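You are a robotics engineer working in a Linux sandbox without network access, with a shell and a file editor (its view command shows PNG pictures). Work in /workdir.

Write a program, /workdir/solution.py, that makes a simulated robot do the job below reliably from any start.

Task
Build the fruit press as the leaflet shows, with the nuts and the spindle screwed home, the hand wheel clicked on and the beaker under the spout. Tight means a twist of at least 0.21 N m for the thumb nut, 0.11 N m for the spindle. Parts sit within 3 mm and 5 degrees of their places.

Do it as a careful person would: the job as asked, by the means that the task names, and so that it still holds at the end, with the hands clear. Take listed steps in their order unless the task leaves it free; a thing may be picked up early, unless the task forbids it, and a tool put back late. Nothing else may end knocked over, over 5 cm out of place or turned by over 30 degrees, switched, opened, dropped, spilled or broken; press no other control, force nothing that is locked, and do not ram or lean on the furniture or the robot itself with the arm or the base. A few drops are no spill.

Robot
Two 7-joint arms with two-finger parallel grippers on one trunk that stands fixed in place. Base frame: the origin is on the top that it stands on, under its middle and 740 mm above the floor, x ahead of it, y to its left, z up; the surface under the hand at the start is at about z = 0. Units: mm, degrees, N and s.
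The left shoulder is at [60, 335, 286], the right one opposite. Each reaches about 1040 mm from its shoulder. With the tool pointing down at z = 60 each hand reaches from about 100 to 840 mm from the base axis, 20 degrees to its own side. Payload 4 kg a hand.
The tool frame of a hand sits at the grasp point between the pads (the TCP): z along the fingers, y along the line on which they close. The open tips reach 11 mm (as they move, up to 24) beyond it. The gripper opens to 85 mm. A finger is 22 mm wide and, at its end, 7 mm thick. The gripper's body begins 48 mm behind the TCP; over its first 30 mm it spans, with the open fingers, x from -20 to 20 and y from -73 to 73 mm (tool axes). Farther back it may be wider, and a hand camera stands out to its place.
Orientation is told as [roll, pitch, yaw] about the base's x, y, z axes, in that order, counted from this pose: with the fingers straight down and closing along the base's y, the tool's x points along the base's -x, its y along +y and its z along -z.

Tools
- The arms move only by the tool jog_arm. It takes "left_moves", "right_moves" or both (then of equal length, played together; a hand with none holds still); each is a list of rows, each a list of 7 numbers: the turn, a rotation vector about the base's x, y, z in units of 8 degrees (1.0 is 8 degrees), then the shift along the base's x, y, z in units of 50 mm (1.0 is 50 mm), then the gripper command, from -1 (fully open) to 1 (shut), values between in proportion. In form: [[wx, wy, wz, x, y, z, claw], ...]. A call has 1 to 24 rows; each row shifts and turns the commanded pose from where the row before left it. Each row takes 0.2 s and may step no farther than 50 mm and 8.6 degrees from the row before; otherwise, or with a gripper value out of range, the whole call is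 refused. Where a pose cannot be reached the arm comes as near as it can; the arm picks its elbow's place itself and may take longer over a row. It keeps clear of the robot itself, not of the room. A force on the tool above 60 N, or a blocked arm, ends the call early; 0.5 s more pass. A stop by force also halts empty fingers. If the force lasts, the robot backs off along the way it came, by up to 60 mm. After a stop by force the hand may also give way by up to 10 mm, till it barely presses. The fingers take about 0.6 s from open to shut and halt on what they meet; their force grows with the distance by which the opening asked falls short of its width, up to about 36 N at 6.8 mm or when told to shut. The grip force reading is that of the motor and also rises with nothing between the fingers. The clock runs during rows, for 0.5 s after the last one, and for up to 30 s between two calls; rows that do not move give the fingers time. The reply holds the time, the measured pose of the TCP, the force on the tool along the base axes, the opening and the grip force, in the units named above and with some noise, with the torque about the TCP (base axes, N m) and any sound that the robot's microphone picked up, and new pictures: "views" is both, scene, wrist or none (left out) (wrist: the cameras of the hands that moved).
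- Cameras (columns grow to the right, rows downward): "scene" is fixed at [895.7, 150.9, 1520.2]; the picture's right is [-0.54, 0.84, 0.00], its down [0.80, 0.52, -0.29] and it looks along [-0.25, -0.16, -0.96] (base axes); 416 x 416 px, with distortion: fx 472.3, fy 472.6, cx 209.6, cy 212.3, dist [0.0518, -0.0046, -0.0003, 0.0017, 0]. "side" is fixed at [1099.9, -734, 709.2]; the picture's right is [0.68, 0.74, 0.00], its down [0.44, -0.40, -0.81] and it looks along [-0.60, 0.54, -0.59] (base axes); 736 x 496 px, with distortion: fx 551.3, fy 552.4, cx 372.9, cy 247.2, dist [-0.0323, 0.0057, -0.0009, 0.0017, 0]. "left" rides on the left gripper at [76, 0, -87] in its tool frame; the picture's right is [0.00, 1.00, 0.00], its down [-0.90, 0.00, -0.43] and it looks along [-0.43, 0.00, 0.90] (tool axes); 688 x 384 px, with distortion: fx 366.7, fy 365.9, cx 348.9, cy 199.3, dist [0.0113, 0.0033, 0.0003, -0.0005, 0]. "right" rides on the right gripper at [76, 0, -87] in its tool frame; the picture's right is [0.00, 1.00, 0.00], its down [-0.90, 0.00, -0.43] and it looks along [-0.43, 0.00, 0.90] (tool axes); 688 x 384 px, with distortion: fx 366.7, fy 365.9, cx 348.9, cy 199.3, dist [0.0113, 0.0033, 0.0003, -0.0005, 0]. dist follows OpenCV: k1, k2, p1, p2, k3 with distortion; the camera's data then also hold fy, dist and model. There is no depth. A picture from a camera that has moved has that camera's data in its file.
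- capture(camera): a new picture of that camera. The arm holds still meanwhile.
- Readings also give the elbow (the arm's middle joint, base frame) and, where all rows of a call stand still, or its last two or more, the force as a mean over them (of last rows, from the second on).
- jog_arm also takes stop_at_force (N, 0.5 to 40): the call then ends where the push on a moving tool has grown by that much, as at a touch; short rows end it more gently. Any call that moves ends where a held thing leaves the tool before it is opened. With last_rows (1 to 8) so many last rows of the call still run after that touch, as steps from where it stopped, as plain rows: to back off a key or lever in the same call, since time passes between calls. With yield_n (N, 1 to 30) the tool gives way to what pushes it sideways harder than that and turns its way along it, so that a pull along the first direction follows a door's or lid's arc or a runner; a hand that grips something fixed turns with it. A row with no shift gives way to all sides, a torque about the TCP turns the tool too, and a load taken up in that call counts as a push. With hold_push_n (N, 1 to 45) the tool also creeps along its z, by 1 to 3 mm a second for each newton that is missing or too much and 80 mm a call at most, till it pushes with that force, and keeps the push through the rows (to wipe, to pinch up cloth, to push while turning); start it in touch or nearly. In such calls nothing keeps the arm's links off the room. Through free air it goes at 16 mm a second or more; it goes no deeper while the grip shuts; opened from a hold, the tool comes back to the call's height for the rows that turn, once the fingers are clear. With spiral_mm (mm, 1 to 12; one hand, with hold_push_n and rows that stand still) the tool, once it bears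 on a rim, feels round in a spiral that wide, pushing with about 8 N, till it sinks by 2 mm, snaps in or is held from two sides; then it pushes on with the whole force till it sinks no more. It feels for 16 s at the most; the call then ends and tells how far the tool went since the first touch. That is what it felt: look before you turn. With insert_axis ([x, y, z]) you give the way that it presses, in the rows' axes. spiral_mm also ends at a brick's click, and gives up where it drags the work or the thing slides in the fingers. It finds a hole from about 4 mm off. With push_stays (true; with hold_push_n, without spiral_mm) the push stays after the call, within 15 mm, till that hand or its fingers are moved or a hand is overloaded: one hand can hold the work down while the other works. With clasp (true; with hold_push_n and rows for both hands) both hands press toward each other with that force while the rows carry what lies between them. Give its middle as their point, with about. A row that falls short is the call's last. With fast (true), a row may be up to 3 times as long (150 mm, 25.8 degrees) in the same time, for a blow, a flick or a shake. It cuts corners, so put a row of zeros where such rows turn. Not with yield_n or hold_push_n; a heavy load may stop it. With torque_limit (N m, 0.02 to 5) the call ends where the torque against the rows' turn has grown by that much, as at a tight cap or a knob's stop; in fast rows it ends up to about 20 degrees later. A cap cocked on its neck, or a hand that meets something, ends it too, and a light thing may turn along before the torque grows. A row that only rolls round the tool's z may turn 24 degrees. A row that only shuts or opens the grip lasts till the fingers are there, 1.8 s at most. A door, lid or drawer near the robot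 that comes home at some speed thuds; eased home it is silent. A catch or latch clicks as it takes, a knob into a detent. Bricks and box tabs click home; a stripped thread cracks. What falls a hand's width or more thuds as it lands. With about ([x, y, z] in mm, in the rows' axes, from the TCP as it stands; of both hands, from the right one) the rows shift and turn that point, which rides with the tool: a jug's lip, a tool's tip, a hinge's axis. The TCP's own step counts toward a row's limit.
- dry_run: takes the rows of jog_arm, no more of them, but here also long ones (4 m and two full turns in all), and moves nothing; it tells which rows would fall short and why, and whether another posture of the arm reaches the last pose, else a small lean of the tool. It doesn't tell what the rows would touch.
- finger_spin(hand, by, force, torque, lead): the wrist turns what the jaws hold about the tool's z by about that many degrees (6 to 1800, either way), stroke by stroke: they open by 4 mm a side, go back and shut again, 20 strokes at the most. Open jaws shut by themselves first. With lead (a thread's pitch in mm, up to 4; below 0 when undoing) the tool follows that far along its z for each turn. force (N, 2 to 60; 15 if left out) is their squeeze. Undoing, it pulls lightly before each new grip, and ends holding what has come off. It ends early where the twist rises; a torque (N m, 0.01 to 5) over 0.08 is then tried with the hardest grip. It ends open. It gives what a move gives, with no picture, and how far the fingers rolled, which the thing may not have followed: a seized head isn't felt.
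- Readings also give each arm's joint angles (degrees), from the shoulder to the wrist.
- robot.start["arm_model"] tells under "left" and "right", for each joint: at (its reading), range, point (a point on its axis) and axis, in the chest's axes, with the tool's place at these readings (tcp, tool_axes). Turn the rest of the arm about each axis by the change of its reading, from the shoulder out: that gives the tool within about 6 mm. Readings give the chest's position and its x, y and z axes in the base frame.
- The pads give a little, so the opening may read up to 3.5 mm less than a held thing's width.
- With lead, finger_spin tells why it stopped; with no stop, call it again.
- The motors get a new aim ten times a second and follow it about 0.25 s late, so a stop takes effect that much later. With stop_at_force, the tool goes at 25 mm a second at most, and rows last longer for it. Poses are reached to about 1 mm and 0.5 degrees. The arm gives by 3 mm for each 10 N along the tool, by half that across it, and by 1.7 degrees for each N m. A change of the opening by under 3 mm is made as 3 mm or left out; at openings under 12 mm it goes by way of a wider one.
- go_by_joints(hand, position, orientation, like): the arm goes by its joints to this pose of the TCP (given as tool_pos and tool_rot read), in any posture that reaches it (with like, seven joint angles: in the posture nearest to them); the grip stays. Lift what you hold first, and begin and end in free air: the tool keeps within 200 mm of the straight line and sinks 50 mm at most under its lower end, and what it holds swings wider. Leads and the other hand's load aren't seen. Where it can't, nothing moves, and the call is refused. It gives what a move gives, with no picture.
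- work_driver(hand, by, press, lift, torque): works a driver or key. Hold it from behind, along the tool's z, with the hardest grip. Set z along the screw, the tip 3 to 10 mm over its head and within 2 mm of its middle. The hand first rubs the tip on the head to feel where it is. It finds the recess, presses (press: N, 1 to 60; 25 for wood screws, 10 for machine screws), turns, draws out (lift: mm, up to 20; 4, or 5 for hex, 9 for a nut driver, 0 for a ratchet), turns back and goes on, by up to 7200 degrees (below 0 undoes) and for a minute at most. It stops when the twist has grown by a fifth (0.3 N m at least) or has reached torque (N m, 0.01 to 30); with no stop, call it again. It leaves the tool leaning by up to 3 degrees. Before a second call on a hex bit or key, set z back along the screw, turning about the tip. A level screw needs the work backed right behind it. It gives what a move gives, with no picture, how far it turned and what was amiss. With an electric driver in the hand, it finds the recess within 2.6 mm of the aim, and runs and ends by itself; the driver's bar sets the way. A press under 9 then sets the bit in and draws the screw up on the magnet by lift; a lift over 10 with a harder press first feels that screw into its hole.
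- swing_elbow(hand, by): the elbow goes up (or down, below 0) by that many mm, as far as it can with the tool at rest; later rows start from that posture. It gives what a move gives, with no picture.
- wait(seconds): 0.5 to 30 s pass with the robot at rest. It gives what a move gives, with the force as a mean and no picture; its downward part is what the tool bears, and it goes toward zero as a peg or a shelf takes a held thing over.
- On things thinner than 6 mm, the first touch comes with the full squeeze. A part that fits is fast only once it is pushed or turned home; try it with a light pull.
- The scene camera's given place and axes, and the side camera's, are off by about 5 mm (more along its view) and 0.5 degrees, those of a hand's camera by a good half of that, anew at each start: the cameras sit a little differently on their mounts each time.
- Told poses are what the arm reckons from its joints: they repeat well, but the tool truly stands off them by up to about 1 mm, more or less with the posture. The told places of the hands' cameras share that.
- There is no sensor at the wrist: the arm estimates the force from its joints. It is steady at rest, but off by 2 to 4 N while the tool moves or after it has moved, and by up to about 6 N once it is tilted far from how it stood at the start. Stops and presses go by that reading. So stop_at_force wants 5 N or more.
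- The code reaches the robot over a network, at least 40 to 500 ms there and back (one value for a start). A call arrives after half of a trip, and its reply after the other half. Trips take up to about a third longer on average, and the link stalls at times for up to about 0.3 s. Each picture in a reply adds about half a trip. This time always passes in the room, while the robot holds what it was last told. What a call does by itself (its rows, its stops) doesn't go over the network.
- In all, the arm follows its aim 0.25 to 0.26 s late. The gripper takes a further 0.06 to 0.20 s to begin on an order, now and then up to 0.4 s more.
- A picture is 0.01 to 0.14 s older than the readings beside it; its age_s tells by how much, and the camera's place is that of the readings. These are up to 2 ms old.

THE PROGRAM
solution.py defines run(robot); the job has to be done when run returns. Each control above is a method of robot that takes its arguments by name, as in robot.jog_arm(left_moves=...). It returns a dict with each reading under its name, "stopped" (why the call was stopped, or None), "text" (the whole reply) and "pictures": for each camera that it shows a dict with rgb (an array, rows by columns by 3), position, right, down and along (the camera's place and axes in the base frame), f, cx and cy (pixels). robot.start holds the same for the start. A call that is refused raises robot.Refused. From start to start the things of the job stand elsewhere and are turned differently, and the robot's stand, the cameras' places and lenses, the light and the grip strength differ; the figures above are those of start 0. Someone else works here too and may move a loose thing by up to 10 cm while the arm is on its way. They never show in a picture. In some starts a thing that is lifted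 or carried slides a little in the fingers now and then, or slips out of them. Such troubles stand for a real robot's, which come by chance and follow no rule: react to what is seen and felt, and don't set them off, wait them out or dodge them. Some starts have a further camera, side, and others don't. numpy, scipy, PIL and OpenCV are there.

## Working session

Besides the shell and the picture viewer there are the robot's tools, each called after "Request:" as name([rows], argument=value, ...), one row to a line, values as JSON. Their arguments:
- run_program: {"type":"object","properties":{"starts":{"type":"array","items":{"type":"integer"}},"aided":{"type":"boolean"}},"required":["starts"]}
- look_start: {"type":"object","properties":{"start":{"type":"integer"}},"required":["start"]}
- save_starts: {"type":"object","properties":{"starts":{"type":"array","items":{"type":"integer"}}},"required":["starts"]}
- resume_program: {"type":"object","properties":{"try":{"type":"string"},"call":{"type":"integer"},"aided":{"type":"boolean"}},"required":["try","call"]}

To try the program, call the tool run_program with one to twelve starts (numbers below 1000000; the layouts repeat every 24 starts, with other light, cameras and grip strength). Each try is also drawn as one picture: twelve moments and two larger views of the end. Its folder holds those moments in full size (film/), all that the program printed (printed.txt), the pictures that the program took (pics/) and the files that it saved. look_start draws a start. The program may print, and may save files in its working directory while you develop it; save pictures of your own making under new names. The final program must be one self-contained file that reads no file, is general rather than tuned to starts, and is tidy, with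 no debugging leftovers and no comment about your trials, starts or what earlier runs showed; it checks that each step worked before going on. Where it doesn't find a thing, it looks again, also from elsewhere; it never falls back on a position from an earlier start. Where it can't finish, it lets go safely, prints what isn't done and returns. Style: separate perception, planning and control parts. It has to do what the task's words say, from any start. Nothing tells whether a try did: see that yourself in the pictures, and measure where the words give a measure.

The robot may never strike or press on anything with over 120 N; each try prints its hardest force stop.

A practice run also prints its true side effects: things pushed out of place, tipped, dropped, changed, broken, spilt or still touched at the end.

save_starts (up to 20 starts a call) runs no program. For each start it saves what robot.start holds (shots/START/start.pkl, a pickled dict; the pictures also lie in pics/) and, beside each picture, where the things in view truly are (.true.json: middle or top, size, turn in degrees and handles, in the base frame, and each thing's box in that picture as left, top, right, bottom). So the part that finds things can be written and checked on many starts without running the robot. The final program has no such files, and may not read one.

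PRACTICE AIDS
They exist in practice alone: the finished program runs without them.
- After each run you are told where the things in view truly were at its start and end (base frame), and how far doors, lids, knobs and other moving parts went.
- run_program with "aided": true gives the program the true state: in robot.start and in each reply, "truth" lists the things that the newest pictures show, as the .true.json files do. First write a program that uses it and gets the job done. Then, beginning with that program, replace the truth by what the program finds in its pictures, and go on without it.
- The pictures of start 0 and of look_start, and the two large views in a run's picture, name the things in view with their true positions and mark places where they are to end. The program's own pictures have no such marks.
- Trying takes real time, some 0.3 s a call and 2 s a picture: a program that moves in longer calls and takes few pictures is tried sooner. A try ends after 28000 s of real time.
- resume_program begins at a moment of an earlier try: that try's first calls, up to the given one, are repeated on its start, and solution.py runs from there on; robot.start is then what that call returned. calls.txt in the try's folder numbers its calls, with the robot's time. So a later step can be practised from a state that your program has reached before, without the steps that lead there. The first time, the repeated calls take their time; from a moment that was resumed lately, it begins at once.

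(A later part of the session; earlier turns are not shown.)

```bash
cd /workdir/dev; cat src/60_job.py
```

```text
# ======================================================================================
# The job: looking, handling, and the leaflet's steps in their order.
# ======================================================================================

class Lookout:
    """Takes the cameras to where they are needed. One arm at a time is out over the table."""

    def __init__(self, link, arms, scene):
        self.link, self.arms, self.scene = link, arms, scene
        self.active = None

    def arms_for(self, point):
        """Both arms, first the one that is better placed to look at a point."""
        return sorted(self.arms, key=lambda arm: norm(arm.limb.shoulder[:2] - point[:2])
                      + 200 * (arm.camera.mount is None))

    def use(self, arm):
        if self.active not in (None, arm):
            self.active.park(obstacles_in(self.scene))
        self.active = arm

    def view_from(self, arms, target, distance, camera_bearing, obliquity):
        """A picture of a point, taken by the first of some arms that can, in a list; none if none can."""
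        obstacles = obstacles_in(self.scene)
        for arm in arms:
            tool = plan_view(arm.limb, np.array(target), distance, camera_bearing, obstacles, 85, obliquity)
            if tool is not None:
                self.use(arm)
                with suppress(OutOfReach):
                    arm.travel(tool, obstacles)
                    arm.asked = 85
                    return [arm.look()]
        return []

    def begin(self):
        """Takes both hands out of the way, and finds the press and the leaflet."""
        pictures = self.link.readings["pictures"]
        views = [Camera().view(pictures[camera]) for camera in ("scene", "side") if camera in pictures]
        for arm in self.arms:
            arm.sail([arm.limb.raised(arm.stance, 400)])
            arm.park(obstacles_in(self.scene))
        views.append(self.link.view("scene"))
        self.scene.find(views[-1:], self.scene.base)
        for place in ([550, y, 0] for y in (0, 300, -300, 600, -600)):
            if self.scene.base.lost:
                self.scene.find(self.view_from(self.arms_for(place), place, 560, 0, 0), self.scene.base)
        if self.scene.base.lost:
            raise Failure("the base of the press is not to be found")
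        self.scene.find_leaflet(views)

    def calibrate(self, arm):
        """Measures how an arm's camera sits, by looking at one thing from all sides."""
        if arm.camera.mount is not None:
            return
        scene, base = self.scene, self.scene.base
        hoops = [hoop for hoop in scene.known() if "hoop" in hoop.name and not (hoop.host or hoop.fallen)]
        thing = min([base] + hoops, key=lambda thing: abs(norm((thing.middle - arm.limb.shoulder)[:2]) - 450)
                    - 80 * (thing is base))
        target = moved(thing.pose, [0, 0, min(thing.shape.middle[2], PLATE_TOP)])
        distance, outward = 330 if thing is base else 230, bearing(target - arm.limb.shoulder)
        viewpoints = [(0, 1.5, 0)] + [(side, 1, 25) for side in (45, 135, -135, -45)]
        views = [view for side, scale, obliquity in viewpoints
                 for view in self.view_from([arm], target, distance * scale, outward + side, obliquity)]
        found = calibrate(views, thing, scene.known(thing))
        if found is None:
            scene.lose(thing)
            raise Trouble(f"the {thing.name} is not where it was")
        arm.camera.mount = found[0]
        scene.shove(thing, found[1] @ inverse(thing.pose))

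    def survey(self):
        """Looks over the table round the press, from more and more places, for the things that stand on it."""
        scene, views = self.scene, []
        for x, y, side in ((50, -280, 0), (50, 280, 0), (150, 0, 0), (-60, 380, 90), (-60, -380, -90), (-120, 0, 0)):
            target = moved(scene.base.pose, [x, y, 0])
            views += self.view_from(self.arms_for(target), target, 560, heading(scene.base.pose) + side, 0)
            if len(views) >= 2:
                scene.track_leaflet(views)
                scene.check(views)
                for thing in scene.lost_standing():
                    scene.find(views, thing)
                if not scene.lost_standing():
                    return

    def tour(self, place):
        """Pictures of a place from four sides."""
        arm, points = self.arms_for(place)[0], obstacles_in(self.scene).points
        self.calibrate(arm)
        tallest = points[(norm(points[:, :2] - place[:2], axis=1) < 70) & (points[:, 2] < 300), 2].max(initial=50)
        target = np.r_[place[:2], 0.6 * tallest]
        views = [view for side in (-140, -60, 60, 140)
                 for view in self.view_from([arm], target, 400, bearing(target - arm.limb.shoulder) + side, 30)]
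        self.scene.track_leaflet(views)
        return views

    def seek(self, thing, place):
        """Looks round a place for a lost thing, and for whatever it may have knocked over."""
        scene, views = self.scene, self.tour(place)
        if len(views) < 2:
            return
        scene.hunt(views, thing, place)
        if not thing.lost and norm(thing.middle[:2] - place[:2]) > 90:
            scene.lose(thing)
            place = thing.middle
            views = self.tour(place)
            scene.hunt(views, thing, place)
        for other in scene.check(views, thing) + scene.check_staves(views, thing):
            scene.hunt(views, other, other.middle)

    def search(self, thing):
        """Looks for a lost thing where it was; if that has been done in vain, all over the table."""
        if thing.sought:
            self.survey()
            for place in search_places(self.scene.ground, thing.middle):
                if thing.lost:
                    self.seek(thing, place)
            if thing.lost:
                raise Failure(f"the {thing.name} is not to be found")
        elif self.scene.colours[thing.name]:
            self.seek(thing, thing.middle)
        else:
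            self.survey()
        thing.sought = True


class Handling:
    """Carries out one transfer with one arm, checking each stage."""

    def __init__(self, arm, scene, plan):
        self.arm, self.scene, self.plan = arm, scene, plan
        self.part, self.grasp, self.seat = plan.part, plan.grasp, plan.seat
        self.kind = KINDS[self.part.name]
        self.under_way = False      # from when the part is taken until it has been looked at in its seat
        self.placed = False

    @property
    def holds(self):
        return bool(self.arm.load) and self.arm.opening > max(self.grasp.width - 4, 0.8)

    def backed_off(self, pose, distance):
        """The tool's pose at some distance from its grasp on the part at a pose."""
        stance = self.arm.limb.stance(pose @ shift(*distance * self.grasp.back) @ self.grasp.tool)
        return pose_of(self.arm.limb.raised(stance))

    def lose(self, thing):
        """Takes a thing that a look has missed for lost. A side from which it keeps being missed is shunned."""
        self.scene.lose(thing)
        self.scene.misses[thing] += 1
        if self.scene.misses[thing] > 2:
            self.arm.limb.shunned.append(self.arm.aim)
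        raise Trouble(f"the {thing.name} is not where it should be")

    def spot(self, sway):
        """Places the part anew before it is taken."""
        view, part, scene = self.arm.look(), self.part, self.scene
        if not scene.track(view, part.host or part, sway):
            self.lose(part.host or part)
        spread = 0.7, sway, 0.3, 0.3, 0.3, bool(self.kind.period)
        if part.host and not scene.refine(view, part, centre_frame(part), spread, 0.3):
            self.lose(part)

    def approach(self):
        """Brings the open fingers to both sides of the part. Returns the pose from which they went in."""
        arm, part, grasp = self.arm, self.part, self.grasp
        part.pose = self.plan.pick
        arm.asked = min(grasp.width + grasp.spare + 20, 85)
        arm.travel(self.backed_off(part.pose, self.kind.look), obstacles_in(self.scene))
        self.spot(5)
        offset, rotation = step_between(self.plan.pick, part.pose)
        if norm(offset) > 15 or norm(rotation) > 15:
            raise Trouble(f"the {part.name} has been moved")
        arm.asked = grasp.width + grasp.spare
        distance = depth_in_hand(part, grasp) + 11
        arm.move(self.backed_off(part.pose, distance))
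        self.spot(2)
        outside, goal = self.backed_off(part.pose, distance), part.pose @ grasp.tool
        arm.settle(outside, 1.2)
        if arm.feel(goal, 9, 5) and norm((arm.tool - goal)[:3, 3]) > 3.5:
            self.back_out(outside)
        return outside

    def back_out(self, outside):
        arm = self.arm
        arm.limb.shunned.append(self.part.pose @ self.grasp.tool)
        arm.load, self.under_way = None, False
        self.scene.lose(self.part)
        arm.grip(self.grasp.width + self.grasp.spare)
        arm.move(outside, 10)
        raise Trouble(f"the {self.part.name} did not come along with the fingers")

    def fetch(self):
        """Takes the part and lifts it free."""
        arm, part, grasp = self.arm, self.part, self.grasp
        outside, way = self.approach(), way_out(part, obstacles_in(self.scene, part))
        if part.host is self.scene.base and self.seat.thread:
            self.unscrew()
        arm.grip(0)
        debug("grip", part.name, arm.opening)
        if abs(arm.opening - grasp.width) > 3.5:
            self.back_out(outside)
        arm.load = part.at(inverse(arm.tool) @ part.pose)
        arm.load.pose[1, 3] = inverse(grasp.tool)[1, 3]
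        part.host, part.built, self.under_way = None, None, True
        if arm.feel(shift(*way) @ arm.aim, 20, 5):
            self.back_out(outside)

    def unscrew(self):
        """Takes the part off the thread on which it has been left."""
        height = self.arm.tool[2, 3]
        for _ in range(3):
            self.arm.spin(-1800, self.seat.pitch, 1.5 * self.seat.torque)
            if self.arm.opening < self.grasp.width + 3:
                break
        self.part.pose = shift(z=self.arm.tool[2, 3] - height) @ self.part.pose

    def sight(self, doubt):
        """Places the held part in the hand, and the thing that it is to go into."""
        arm, part, host = self.arm, self.part, self.plan.host
        view = arm.look()
        part.pose = view.hand.pose @ arm.load.pose
        frame = view.hand.pose.copy()
        frame[:3, 3] = moved(part.pose, self.grasp.point)
        swung = [frame @ turn(y=swing) @ inverse(frame) @ part.pose for swing in both_ways(12, 24, 36) if swing]
        slid = [part.pose @ shift(y=slide) for slide in both_ways(25, 50, 75, 100) if slide and part.shape.slender]
        seen = any(self.scene.refine(view, part, frame, np.multiply(self.grasp.play, [scale, 1] * 3), need, guesses)
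                   for scale, need, guesses in ((doubt, 0.45, []), (3, 0.3, swung + slid)))
        arm.load.pose = inverse(view.hand.pose) @ part.pose
        if not seen and host is self.scene.base:
            arm.limb.shunned.append(arm.aim)
            raise Trouble(f"the {part.name} is not held as it should be")
        if host and not any(self.scene.track(view, host, sway) for sway in (1.5, 6)) and host is self.scene.base:
            self.lose(host)

    def insert(self):
        """Brings the held part to its seat, or to where its thread or catch begins."""
        arm, plan, seat = self.arm, self.plan, self.seat
        stop = seat.thread + 3 * seat.clicks
        allowed = min(3.5, (seat.entry - stop) * 0.6) if seat.entry else 3.5

        def tool_at(height, aside=0.0):
            return plan.target(height, aside) @ inverse(arm.load.pose)

        def short():
            return (arm.tool @ arm.load.pose)[2, 3] - plan.target(stop)[2, 3]

        for attempt in range(4):
            arm.travel(tool_at(seat.hover, seat.aside), obstacles_in(self.scene, self.part))
            self.sight(1 + min(attempt, 1))
            obstacles = obstacles_in(self.scene, self.part)
            if obstacles.room_along(arm.limb, tool_at(0), arm.opening, way_in(plan.host, seat)) < -1:
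                raise Trouble(f"the {seat.name} has shifted in the fingers")
            arm.sail([arm.stance_of(tool_at(height, seat.aside)) for height in (seat.hover - 4, seat.entry + 5)], 25)
            if not plan.host:
                arm.feel(tool_at(-20), 7, 2.5)
                return
            if seat.aside and arm.feel(tool_at(5), 8, 4):
                arm.move(tool_at(seat.hover, seat.aside + 6), 8)
                continue
            arm.settle(tool_at(seat.entry + 5))
            if seat.entry > stop + 25:
                arm.feel(tool_at(stop + 6), 9, 5)
            arm.feel(tool_at(stop - 3), 7, 2)
            debug("touched", round(short(), 1))
            if short() > 1.5:
                arm.feel(tool_at(stop - 9), 13, 2.5)
                debug("pushed", round(short(), 1))
            if short() > allowed and attempt and seat.entry:
                arm.grope(3, 12)
                debug("groped", round(short(), 1))
            if short() <= allowed:
                return
            arm.rise(max(seat.entry + 8 - stop - short(), 8), 8)
            arm.move(tool_at(seat.entry + 8, seat.aside), 8)
        raise Trouble(f"the {seat.name} does not go into its place")

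    def screw(self):
        """Screws the held part home, and then tight."""
        arm, seat = self.arm, self.seat
        needed = seat.thread / seat.pitch * 360
        arm.load, self.part.pose = None, self.plan.target(seat.thread)
        turned, jams = 0.0, 0
        while turned < needed + 1500 and jams < 3:
            rolled, risen = arm.spin(1800 if turned else 480, seat.pitch, 0.3)
            turned += max(rolled, 1)
            if risen and turned > needed - 600:
                arm.spin(40, seat.pitch, seat.torque)
                return
            jams += risen
            if turned < 600:
                centred = self.plan.target(seat.thread - turned / 360 * seat.pitch) @ self.grasp.tool
                arm.sail([np.r_[centred[:3, 3], 0, 0, arm.stance[5]]], 5)
        raise Trouble(f"the {seat.name} does not screw home")

    def click(self):
        """Presses the held part on until its catch is heard to take, or it withstands a light pull."""
        arm = self.arm
        arm.link.heard = ""
        for force in (30, 38):
            arm.feel(shift(z=-0.8 * force) @ arm.tool, force, 3)
            arm.note_push()
            arm.move(arm.tool, 5)
            if "snap" in arm.link.heard or "click" in arm.link.heard:
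                return
        if not arm.feel(shift(z=14) @ arm.aim, 9, 1):
            raise Trouble(f"the {self.seat.name} does not click on")

    def release(self):
        """Opens the fingers and draws them back."""
        arm = self.arm
        arm.load = None
        arm.grip(self.grasp.width + self.grasp.spare)
        arm.move(self.backed_off(arm.aim @ inverse(self.grasp.tool), max(self.seat.entry, 35)), 15)

    def confirm(self):
        """Looks whether the part sits in its seat. One that has been laid down has to be looked for anew."""
        part, seat, scene = self.part, self.seat, self.scene
        home = self.plan.target()
        part.pose, part.host, part.lift, self.under_way = home, self.plan.host, seat.hover, False
        if part.fallen:
            scene.lose(part)
            return
        self.arm.sail([self.arm.limb.stance(self.backed_off(home, max(self.kind.look, seat.entry)))])
        spread = 2, 2, 2, 1.5, 1.5, 1.5 * bool(self.kind.period)
        seen = scene.refine(self.arm.look(), part, centre_frame(part), spread, 0.45)
        offset, rotation = step_between(*(pose @ shift(*part.shape.middle) for pose in (home, part.pose)))
        debug("seated", part.name, seen, offset.round(1), rotation.round(1))
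        if not (seen or seat.thread or seat.clicks) or norm(offset * [1, 1, 0.6]) > 4 or norm(rotation) > 4.5:
            self.lose(part)
        part.pose = home
        if part.host is scene.base:
            part.built = scene.open_steps()[0]

    def deliver(self):
        """Puts the held part into its seat, unless it is there already, and lets go of it."""
        self.under_way = True
        if not self.placed:
            self.insert()
            if self.seat.thread:
                self.screw()
            if self.seat.clicks:
                self.click()
            self.placed = True
        self.release()
        self.confirm()

    def abandon(self):
        """Lets go of a part that is no longer in hand, or lowers one that is until it rests."""
        arm = self.arm
        if self.holds:
            arm.feel(shift(z=-arm.aim[2, 3]) @ arm.aim, 7, 5)
        if arm.load:
            self.part.pose = arm.tool @ arm.load.pose
        self.scene.lose(self.part)
        self.under_way = False
        self.release()


class Job:
    ACTIONS = 24    # that one step of the leaflet may take

    def __init__(self, robot):
        link = Link(robot)
        self.scene = Scene()
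        self.arms = {arm.limb: arm for arm in (Arm(link, "left"), Arm(link, "right"))}
        self.lookout = Lookout(link, list(self.arms.values()), self.scene)
        self.handling = None
        self.shortfalls = Counter()     # of each arm, since the last transfer that went well

    @property
    def busy(self):
        return bool(self.handling) and self.handling.under_way

    def next_plan(self):
        """An arm that keeps falling short leaves the next transfer to the other, if that one can do it."""
        able = tuple(limb for limb in self.arms if self.shortfalls[limb] < 3)
        for limbs in dict.fromkeys([able, tuple(self.arms)]):
            plan = limbs and Strategy(self.scene, limbs).next_transfer()
            if plan:
                return plan
        name = self.scene.open_steps()[0].name
        for part in [part for part in self.scene.parts() if part.name == name and not part.built][:1]:
            self.scene.lose(part.host or part)
        raise Trouble(f"no arm can take the {name} to its place")

    def transfer(self):
        plan = self.next_plan()
        arm = self.arms[plan.limb]
        self.lookout.calibrate(arm)
        self.lookout.use(arm)
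        try:
            if isinstance(plan, Drag):
                debug("DRAG", plan.part.name, arm.side, round(plan.cost, 2), plan.way)
                self.drag(arm, plan)
            else:
                debug("PLAN", plan.part.name, arm.side, round(plan.cost, 2), plan.grasp.width, round(plan.grasp.cost, 2), plan.host and plan.host.name)
                self.handling = Handling(arm, self.scene, plan)
                self.handling.fetch()
                self.handling.deliver()
        except OutOfReach:
            self.shortfalls[plan.limb] += 1
            raise
        self.shortfalls.clear()
        self.scene.misses.clear()

    def drag(self, arm, plan):
        """Pulls a part into the open, where it then has to be looked for."""
        arm.asked = 0
        arm.travel(shift(z=40) @ plan.tool, obstacles_in(self.scene))
        self.scene.lose(plan.part)
        if arm.feel(shift(z=-6) @ plan.tool, 6, 4):
            plan.part.pose = shift(*plan.way) @ plan.part.pose
            arm.drag(plan.way, 9)
        arm.rise(40, 15)

    def empty_hand(self):
        """After a trouble: puts down the part if it is still held, and takes it for lost if it is not."""
        handling = self.handling
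        handling.arm.hold(3)
        plan = handling.holds and Strategy(self.scene, self.arms).putting_down(handling.plan, handling.arm.load)
        if plan:
            self.handling = Handling(handling.arm, self.scene, plan)
        if plan or handling.placed:
            self.handling.deliver()
        else:
            handling.abandon()

    def advance(self):
        """Does the one thing that is most pressing."""
        if self.busy:
            self.empty_hand()
        elif self.scene.missing():
            self.lookout.search(self.scene.missing())
        else:
            self.transfer()

    def build(self):
        self.lookout.begin()
        actions = Counter()
        while self.scene.open_steps():
            step = self.scene.open_steps()[0]
            actions[step] += 1
            if actions[step] > self.ACTIONS:
                raise Failure(f"the {step.name} could not be put in its place")
            try:
                self.advance()
            except (Trouble, ValueError) as trouble:
                print(f"Trying again, as {trouble}.")

    def leave(self):
        """Ends with both hands empty and clear of everything."""
        for attempt in range(5):
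            try:
                if self.busy and attempt < 2:
                    self.empty_hand()
                if self.busy:
                    self.handling.abandon()
                self.lookout.use(None)
                return
            except Trouble as trouble:
                print(f"Trying again, as {trouble}.")

    def run(self):
        try:
            self.build()
        except Exception as reason:     # whatever it is, the hands must not be left as they are
            print(f"Giving up, as {reason}.")
        self.leave()
        undone = [seat.name for seat in self.scene.open_steps()]
        print("Not fitted: " + ", ".join(undone) + "." if undone else "The press is built.")


def run(robot):
    Job(robot).run()
```

```bash
cd /workdir/dev; cat src/50_control.py; cat src/20_kit.py
```

```text
# ======================================================================================
# Control: the arms' moves, grips and pictures.
# ======================================================================================

class Trouble(Exception):
    """A step did not go as it should."""


class OutOfReach(Trouble):
    """An arm cannot get to a pose."""


class Failure(Exception):
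    """The job cannot be finished."""


class Link:
    """The robot and its latest readings."""

    def __init__(self, robot):
        self.robot = robot
        self.readings = dict(robot.start)
        self.heard = ""

    def call(self, control, **arguments):
        try:
            reply = getattr(self.robot, control)(**arguments)
        except self.robot.Refused as refusal:
            raise Trouble(f"{control} was refused: {refusal}") from refusal
        self.readings.update(reply)
        self.heard += "".join(line for line in reply["text"].splitlines() if line.startswith("heard"))
        return reply

    def view(self, camera):
        return Camera().view(self.call("capture", camera=camera)["pictures"][camera])


def eased(start, goal, pace):
    """Poses, one to a row, on the straight way between two stances; a quick move eases in and out."""
    count = int(np.ceil(row_count(start, goal, pace) - 1e-6))
    ease = [1 / 3, 2 / 3] if pace > 10 and row_count(start, goal, 12, 3) > 1 else []
    speeds = np.array(ease + [1.0] * max(count - len(ease), 0 if ease else 1) + ease[::-1])
    return [pose_of(start + (goal - start) * share) for share in np.cumsum(speeds) / speeds.sum()]


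class Arm:
    MAX_ROWS = 24
    GIVE = 0.6      # mm by which the tool stays behind its aim for each N that it pushes with
    EASY_POSTURE = [0, 15, 0, 90, 0, 75, 0]

    def __init__(self, link, side):
        self.link, self.side = link, side
        self.sign = 1 if side == "left" else -1
        self.limb = Limb(np.add(link.readings["chest position"], [*SHOULDERS[side], 0]))
        self.camera = Camera()
        self.asked = 85.0
        self.load = None        # the held part, posed in the tool's frame
        self.aim = self.yaw = None
        self.take_bearings()
        self.parking = pose_of(np.r_[self.limb.shoulder[:2] + [330, 250 * self.sign], 380, 0, 0, 0])

    def reading(self, name):
        return np.array(self.link.readings[f"{self.side}_{name}"], float)

    @property
    def tool(self):
        pose = shift(*self.reading("tool_pos"))
        pose[:3, :3] = Rotation.from_euler("xyz", self.reading("tool_rot"), degrees=True).as_matrix()
        return pose @ turn(y=180)

    @property
    def stance(self):
        return self.stance_of(self.aim)

    @property
    def opening(self):
        return float(self.reading("grip_width"))

    def stance_of(self, tool):
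        """The stance of a pose near the present one."""
        return self.limb.stance(tool, self.yaw)

    def take_bearings(self):
        """Reads off where the tool is and how far the wrist is wound up."""
        self.aim = self.tool
        self.yaw = bearing(self.aim[:3, 3] - self.limb.shoulder) - self.sign * self.reading("joint angles")[6]

    def note_push(self):
        """Works out where the tool is aimed while it presses down."""
        self.aim = shift(z=-self.GIVE * max(self.reading("contact_force")[2], 0)) @ self.tool

    def jog(self, steps, **options):
        """Sends shifts and turns as rows. Returns why the arm was stopped, or None."""
        rows = [[*(rotation / 8 * min(1, 8.55 / max(norm(rotation), 1e-9))),
                 *(offset / 50 * min(1, 49.8 / max(norm(offset), 1e-9))), 1 - 2 * self.asked / 85]
                for offset, rotation in steps]
        return self.link.call("jog_arm", **{f"{self.side}_moves": np.round(rows, 5).tolist()}, **options)["stopped"]

    def hold(self, rows=1, **options):
        return self.jog([(np.zeros(3), np.zeros(3))] * rows, **options)

    def follow(self, poses, **options):
        """Goes through poses, one to a row. Returns why the arm was stopped, or None.

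        Part of what the arm misses a pose by is chance, so the next move makes up for only part of it.
        """
        for first in range(0, len(poses), self.MAX_ROWS):
            chain = [self.aim] + poses[first:first + self.MAX_ROWS]
            stopped = self.jog([step_between(a, b) for a, b in zip(chain, chain[1:])], **options)
            allowed = [12 + self.GIVE * norm(self.reading("contact_force")), 5]
            misses = (norm([step_between(self.tool, pose) for pose in chain], axis=2) / allowed).max(1)
            done = not stopped and misses[-1] < 1
            for pose in chain if done else chain[:misses.argmin() + 1]:
                self.yaw = self.stance_of(pose)[5]
            self.aim = chain[-1] if done else self.tool
            if stopped:
                return stopped
            if not done:
                self.limb.shunned += [poses[0], poses[-1]]
                raise OutOfReach(f"the {self.side} arm does not get to where it is sent")
        miss = norm(self.aim[:3, 3] - self.tool[:3, 3])
        self.aim = blend(self.aim, self.tool, 0.55 + 0.45 * ramp(miss, 1.2, 4))
        return None

    def sail(self, stances, pace=45.0):
        """Goes through free air, straight from each stance to the next."""
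        legs = list(zip([self.stance] + stances, stances))
        poses = []
        for start, goal in [leg for leg in legs if row_count(*leg, 2, 1) > 1] or legs[-1:]:
            poses += poses[-1:] + eased(start, goal, pace)
        stopped = self.follow(poses)
        if stopped:
            raise Trouble(f"the {self.side} arm was stopped: {stopped}")

    def move(self, tool, pace=45.0):
        self.sail([self.stance_of(tool)], pace)

    def rise(self, height, pace=45.0):
        self.move(shift(z=height) @ self.aim, pace)

    def settle(self, tool, tolerance=0.7):
        """Makes up for what the last move missed a pose by."""
        for allowed in (tolerance, 1.5 * tolerance, 2.5 * tolerance):
            if norm(self.tool[:2, 3] - tool[:2, 3]) > allowed:
                self.move(tool)
        if norm(self.tool[:3, 3] - tool[:3, 3]) > 5:
            raise OutOfReach(f"the {self.side} arm does not get to where it is sent")

    def feel(self, tool, force, pace):
        """Goes slowly toward a pose until it is there or pushes with a force. Returns whether it does push."""
        stopped = self.follow(eased(self.stance, self.stance_of(tool), pace), stop_at_force=force)
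        if stopped and "force" not in stopped:
            raise Trouble(f"the {self.side} arm was stopped: {stopped}")
        return bool(stopped)

    def grope(self, reach, force):
        """Feels round for a hole under the held part."""
        self.hold(2, hold_push_n=force, spiral_mm=reach, insert_axis=list(DOWN))
        self.note_push()

    def drag(self, way, force):
        """Slides what lies under the finger tips."""
        self.follow(eased(self.stance, self.stance_of(shift(*way) @ self.aim), 5), hold_push_n=force)
        self.aim = self.tool

    def spin(self, angle, pitch, torque=None):
        """Turns what is between the jaws. Returns how far the fingers rolled, and whether the twist rose."""
        options = {"torque": torque} if torque else {"force": 40}
        reply = self.link.call("finger_spin", hand=self.side, by=angle, lead=pitch * np.sign(angle), **options)
        self.take_bearings()
        self.asked = self.opening
        return abs(reply.get("fingers rolled", 0.0)), bool(reply["stopped"])

    @property
    def wound_up(self):
        joints = np.abs(self.reading("joint angles"))
        return joints[[0, 2, 4]].max() > 130 or joints[6] > 170

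    @property
    def elbow_swing(self):
        """How far the elbow is from its highest place."""
        return self.reading("elbow") - self.limb.elbow_and_wrist(self.tool)[0]

    def unwind(self):
        """Goes aside by the joints, into an easy posture."""
        self.follow(eased(self.stance, self.limb.raised(self.stance, self.parking[2, 3] + 20), 45))
        orientation = Rotation.from_matrix((self.parking @ turn(y=180))[:3, :3]).as_euler("xyz", degrees=True)
        self.link.call("go_by_joints", hand=self.side, position=self.parking[:3, 3].tolist(),
                       orientation=orientation.tolist(), like=self.EASY_POSTURE)
        self.take_bearings()

    def raise_elbow(self):
        if self.elbow_swing[2] < -80:
            with suppress(Trouble):
                self.link.call("swing_elbow", hand=self.side, by=-float(self.elbow_swing[2]))

    def travel(self, tool, obstacles):
        """Goes to a pose by a route that keeps clear of the obstacles."""
        if self.wound_up and not self.load:
            self.unwind()
        self.raise_elbow()
        route = plan_route(self.limb, self.stance, self.limb.stance(tool), obstacles,
                           max(self.opening, self.asked), self.load)
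        if route is None:
            self.limb.shunned.append(tool)
            raise OutOfReach(f"the {self.side} arm has no free route")
        self.sail(route, 25 if self.load else 45)

    def park(self, obstacles):
        """Takes the hand and the elbow out of the other arm's way."""
        self.travel(self.parking, obstacles)
        if norm(self.elbow_swing) > 50:
            self.unwind()

    def grip(self, opening):
        self.asked = float(np.clip(opening, 0, 85))
        self.hold()

    def look(self):
        self.hold(views="wrist")
        hand = Thing("hand", hand_shape(round(self.opening)), self.tool)
        return self.camera.view(self.link.readings["pictures"][self.side], hand)
# ======================================================================================
# The kit: the shapes of the parts and of the hand, and where the leaflet puts each part.
# A part's frame lies in the middle of its underside, z up. The base's x points to the spout.
# ======================================================================================

PLATE_TOP, SLOT_RADIUS, TENON = 90.0, 51.0, 14.0
ROD_OFFSET, ROD_TOP, STUD_TOP, BEAM_TOP = 102.0, 215.0, 246.0, 235.0
TONGUE_TOP = 12.0


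def base_shape():
    slots = [bore(spun(oblong(45.3, 56.7, -12.7, 12.7), 45 * k), 88.5, 89.5) for k in range(8)]
    solids = [
        prism("enamel", oblong(-69.9, 69.9, -119.7, 119.7), 3, 8.5),
        prism("enamel", oblong(69.9, 137.8, -35.7, 35.7), 3, 8.5),
        prism("enamel", disc(78.1, sides=48), 68, 88, [bore(disc(74, sides=48), 76, 88)]),
        prism("enamel", oblong(76, 101, -11, 11), 66, 82, [bore(oblong(70, 101, -7, 7), 74, 82)]),
        prism("enamel", disc(64.2, sides=48), 74, 88.5),
        prism("steel", disc(64.2, sides=48), 88.5, 89.5, slots),
    ]
    for y in (-ROD_OFFSET, ROD_OFFSET):
        post = oblong(-17, 17, y - 13.4, y + 13.4)
        solids += [
            Solid("enamel", (oblong(-55.5, 55.5, y - 13.4, y + 13.4), 8.5), (post, 52)),
            prism("enamel", post, 52, 87),
            prism("enamel", oblong(-14, 14, 0.8 * y - 8, 0.8 * y + 8), 60, 78),
            prism("steel", disc(7.95, 0, y), 87, ROD_TOP - 0.5),
            prism("steel", disc(3.9, 0, y, 16), ROD_TOP - 0.5, STUD_TOP - 2),
        ]
    return Shape(*solids)


def stave_shape():
    """A stave's round face looks along its x."""
    def section(radius):
        ys = np.linspace(-15.8, 15.8, 7)
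        return np.vstack([np.c_[np.sqrt(radius ** 2 - ys ** 2) - SLOT_RADIUS, ys], [[-8.1, 15.8], [-8.1, -15.8]]])
    return Shape(prism("wood", oblong(-5, 5, -11.8, 11.8), 0, TENON),
                 prism("wood", section(58.9), TENON, 34), prism("wood", section(55.9), 34, 78),
                 Solid("wood", (section(52.9), 78), (section(52.9), 99.8), (section(51), 101.8)))


def hoop_shape(material, inner, outer, height):
    ring = prism(material, disc(outer, sides=48), 0, height, [bore(disc(inner, sides=48), 0, height)])
    lug = oblong(outer - 1, outer + 20.4, -5.6, 5.6)
    return Shape(ring, *(prism(material, spun(lug, angle), 0.5, 14.7) for angle in (0, 180)))


def knob(material, radius, bottom, top, bevel, x=0.0, y=0.0, sides=24):
    """A round body with a bevelled upper rim."""
    return Solid(material, *((disc(r, x, y, sides), z) for r, z in
                             ((radius, bottom), (radius, top - bevel), (radius - bevel, top))))


def wheel_shape():
    lobes = [knob("black", 10.9, 18.8, 29, 2.4, *spun(np.array([17.9, 0]), 60 * k), 18) for k in range(6)]
    return Shape(prism("black", disc(12), 0, 18.8), knob("black", 25.4, 18.8, 29, 2.4), *lobes)


BASE = base_shape()
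STAVE = stave_shape()
BLACK_HOOP = hoop_shape("black", 56.9, 61.3, 15.2)
BRASS_HOOP = hoop_shape("brass", 54.1, 58.2, 15.9)
PLUNGER = Shape(knob("wood", 41.8, 0, 14.6, 2, sides=36), prism("wood", disc(13), 14.6, 94.5),
                knob("steel", 13.7, 94.5, 102, 1.2))
BEAM = Shape(prism("red", oblong(-15.8, 15.8, -116.7, 116.7), 0.3, 19.7,
                   [bore(disc(8.5), 0.3, 19.7)] + [bore(disc(4.55, 0, y, 16), 0.3, 19.7) for y in (-102, 102)]))
NUT = Shape(prism("brass", disc(8.5), 0, 13.6), knob("brass", 14.55, 13.6, 24, 1.6))
SPINDLE = Shape(prism("steel", disc(7.3), 0.5, 43), knob("steel", 13.85, 43, 69.2, 1.2),
                knob("steel", 5, 69.2, 83.3, 1.5, sides=16))
WHEEL = wheel_shape()
BEAKER = Shape(Solid("brass", (disc(20.5), 0), (disc(23.7), 47.3),
                     holes=[Solid(None, (disc(19), 3), (disc(21.9), 47.3))]))
RACK = Shape(prism("pale", oblong(-45, 45, -105, 105), 0, 19,
                   [bore(oblong(x - 6, x + 6, -105, 105), 6, 19) for x in (-28, 28)]))
BLOCK = Shape(prism("pale", oblong(-30, 30, -30, 30), 0, 47.3, [bore(disc(8.5), 4.3, 47.3)]))
LEAFLET = Shape(Solid("paper", (oblong(-4, 0, -211, 211), 4.5), (oblong(-153.5, -149.5, -211, 211), 263)),
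                prism("paper", oblong(-193, -4, -211, 211), 0, 4))
SHOULDERS = {"left": (60, 335), "right": (60, -335)}
ROBOT = Shape(prism("robot", disc(55), 0, 45), prism("robot", disc(48), 45, 150),
              prism("robot", disc(28, -5), 150, 900),
              *(prism("robot", disc(58, *place), 0, 350) for place in SHOULDERS.values()))


def tip_reach(opening):
    """How far the finger tips reach beyond the tool's frame."""
    return 24.5 - 13.5 * (opening / 85) ** 2


@lru_cache(maxsize=None)
def hand_shape(opening):
    """The gripper with its camera and wrist, in the tool's frame."""
    half, tip = opening / 2, tip_reach(opening)
    solids = [
        prism("hand", oblong(-20, 20, -42, 42), -100, -48),
        prism("hand", disc(38, sides=12), -150, -100),
        prism("hand", oblong(-55, -20, -17, 17), -120, -80),
        prism("hand", oblong(-45, 88, -50, 50), -215, -150),
        prism("hand", disc(48, sides=12), -350, -215),
        prism("camera", oblong(30, 96, -45, 45), -150, -79),
    ]
    for side in (-1, 1):
        def across(x, inner, outer):
            return oblong(-x, x, *sorted([side * inner, side * outer]))
        knuckle = max(62.0, half + 31)
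        solids += [
            Solid("hand", (across(11, half, half + 13), tip - 38), (across(11, half, half + 7), tip)),
            Solid("hand", (across(20, 12, knuckle), -66), (across(20, half + 2, half + 33), tip - 46),
                  (across(14, half + 6, half + 15), tip - 32)),
            Solid("hand", (across(20, 12, 42), -82), (across(20, 12, knuckle), -66)),
        ]
    return Shape(*solids)


FINGERS_DOWN = np.diag([1.0, -1.0, -1.0, 1.0])
CAMERA_IN_TOOL = shift(76, 0, -86) @ turn(y=-25.5) @ turn(z=90)


@dataclass(frozen=True, eq=False)
class Grasp:
    tool: np.ndarray        # the tool's pose in the part's frame
    point: tuple            # where the pads press, in the part's frame
    width: float
    spare: float            # how much wider the fingers stand before and after
    cost: float
    play: tuple             # how far the part may lie off, in the six freedoms of the tool
    back: np.ndarray        # the way by which the hand comes and goes, in the part's frame


def grasps(point, bearings, width, bite, spare, leans=(0,), cost=0.0, play=(1.5, 0.4, 2.5, 0.3, 0.6, 0.0), back=UP):
    """Grasps from above with the tips reaching `bite` past a point, leaning about the closing line."""
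    return [Grasp(shift(*point) @ turn(z=angle) @ turn(y=lean) @ FINGERS_DOWN @ shift(z=bite - tip_reach(width)),
                  point, width, spare, cost + abs(lean) / 15, play, unit(back))
            for angle, lean in product(bearings, leans)]


def both_ways(*leans):
    return (0, *leans, *(-lean for lean in leans))


@dataclass(frozen=True)
class Handle:
    """A straight stretch of a part by which it can be pinched however it lies."""
    start: tuple
    end: tuple
    width: float
    across: tuple = None    # the line on which the fingers close; None if the stretch is round


def shaft(bottom, top, width):
    return Handle((0, 0, bottom), (0, 0, top), width)


@dataclass(frozen=True, eq=False)
class Kind:
    shape: Shape
    period: float           # the turn after which it looks the same; 0 if it is round
    grasps: list = ()       # by which it is brought to its place
    handles: list = ()
    tilts: tuple = (0,)     # the turns about its y under which it lies still on the table
    topples: tuple = ()     # further tilts at which it may be let go, each with the one that it falls to
    look: float = 70.0      # how far back from the grasp the hand looks at it
    reversible: bool = False    # whether it is the same upside down


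def hoop_kind(shape, wall, thickness):
    lug = wall + thickness / 2
    rim = [turn(z=angle)[:3, 0] for angle in (45, 90, 135, 225, 270, 315)]
    return Kind(shape, 180, grasps((-lug - 14.7, 0, 10), (0,), 12, 6, 14, (-6, -12), play=(2, 0.4, 3, 0.5, 4, 0.6)),
                [Handle((side * (lug + 4), 0, 7.6), (side * (lug + 20), 0, 7.6), 12, (0, 1, 0)) for side in (-1, 1)]
                + [Handle(out * wall + UP, out * wall + 14 * UP, thickness, out) for out in rim],
                look=130, reversible=True)


STAVE_PLAY = 4, 0.4, 2.5, 0.4, 4, 0.6
KINDS = {
    "base": Kind(BASE, 360),
    "rack": Kind(RACK, 360),
    "block": Kind(BLOCK, 90),
    "stave": Kind(STAVE, 360, grasps((-3, 0, 92), (90, -90), 10, 10, 10, both_ways(6, 12, 16), 0, STAVE_PLAY)
                  + grasps((-3.5, 0, 91), (0, 180), 32, 9, 7, both_ways(10, 20, 30, 38), 1, STAVE_PLAY),
                  [Handle((-2, 0, 18), (-4, 0, 99), 32, (0, 1, 0)), Handle((-3.1, 0, 80), (-3.1, 0, 99), 10, (1, 0, 0)),
                   Handle((-1.6, 0, 36), (-1.6, 0, 76), 13, (1, 0, 0))], (94, -90), look=65),
    "black hoop": hoop_kind(BLACK_HOOP, 59.1, 4.4),
    "brass hoop": hoop_kind(BRASS_HOOP, 56.2, 4.1),
    "plunger": Kind(PLUNGER, 0, grasps((0, 0, 88), (0,), 26, 10, 12, both_ways(10, 20, 30)),
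                    [shaft(25, 100, 26)], (0, 108)),
    "beam": Kind(BEAM, 180, grasps((0, 0, 12), (90,), 32, 6, 14, both_ways(8, 16, 24), play=(3, 0.4, 2.5, 0.3, 2, 0.5)),
                 [Handle((0, -70, 10), (0, 70, 10), 32, (1, 0, 0))]
                 + [Handle((x, -70, 10), (x, 70, 10), 19.5, (0, 0, 1)) for x in (-11, 11)],
                 topples=((45, 0), (-45, 0)), look=150, reversible=True),
    "nut": Kind(NUT, 0, grasps((0, 0, 18), (0,), 29.5, 12, 12), [shaft(14, 23, 29.5)], (0, 66, 90, 180)),
    "spindle": Kind(SPINDLE, 0, grasps((0, 0, 56), (0,), 28, 8, 12), [shaft(44, 68, 28), shaft(70, 82, 10)], (83, 90)),
    "wheel": Kind(WHEEL, 60, grasps((0, 0, 22), (0,), 57.5, 13, 14, play=(1.5, 0.4, 2.5, 0.3, 0.6, 2)),
                  [shaft(19, 27.5, 57.5), shaft(0.5, 18, 24)], (0, 48, 180), ((78, 48),)),
    "beaker": Kind(BEAKER, 0, grasps((4, 0, 37), (0,), 45, 10, 12, (13, 17, 21, 25), back=(0.7, 0, 1)),
                   [shaft(12, 42, 44)], (0, 86, 180)),
}


@dataclass(frozen=True, eq=False)
class Seat:
    name: str               # of the part that belongs there
    pose: np.ndarray        # in the frame of its host
    entry: float            # how far above the seat the part first meets its host
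    hover: float            # and how far above it the part is checked before it goes down
    period: float = 0.0     # the turn after which it takes the part as well, if that is not the part's own
    aside: float = 0.0      # from how far along the host's x it is slid in
    pitch: float = 0.0      # of its thread
    thread: float = 0.0     # the length that is screwed in
    torque: float = 0.0     # asked for at the end, in N m
    clicks: bool = False


HOLDERS = {"rack": [Seat("stave", shift(x, y, 6), 13, 32, 180) for x in (-28, 28) for y in (-78, -26, 26, 78)],
           "block": [Seat("spindle", shift(z=4.3), 43, 55)]}
STEPS = [
    *(Seat("stave", turn(z=45 * k) @ shift(SLOT_RADIUS, 0, PLATE_TOP - TENON), TENON, 114)
      for k in (6, 2, 0, 4, 1, 7, 3, 5)),
    Seat("black hoop", shift(z=110), 70, 100),
    Seat("brass hoop", shift(z=154), 26, 55),
    Seat("plunger", shift(z=PLATE_TOP), 90, 115),
    Seat("beam", shift(z=ROD_TOP), 31, 65),
    *(Seat("nut", shift(0, y, BEAM_TOP), 11, 45, pitch=1.25, thread=7.5, torque=0.7)
      for y in (-ROD_OFFSET, ROD_OFFSET)),
    Seat("spindle", shift(z=BEAM_TOP - 43), 43, 75, pitch=1.5, thread=9, torque=0.4),
    Seat("wheel", shift(z=BEAM_TOP + 26) @ turn(z=30), 15, 60, clicks=True),
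    Seat("beaker", shift(107, 0, TONGUE_TOP), 0, 25, aside=24),
]
```

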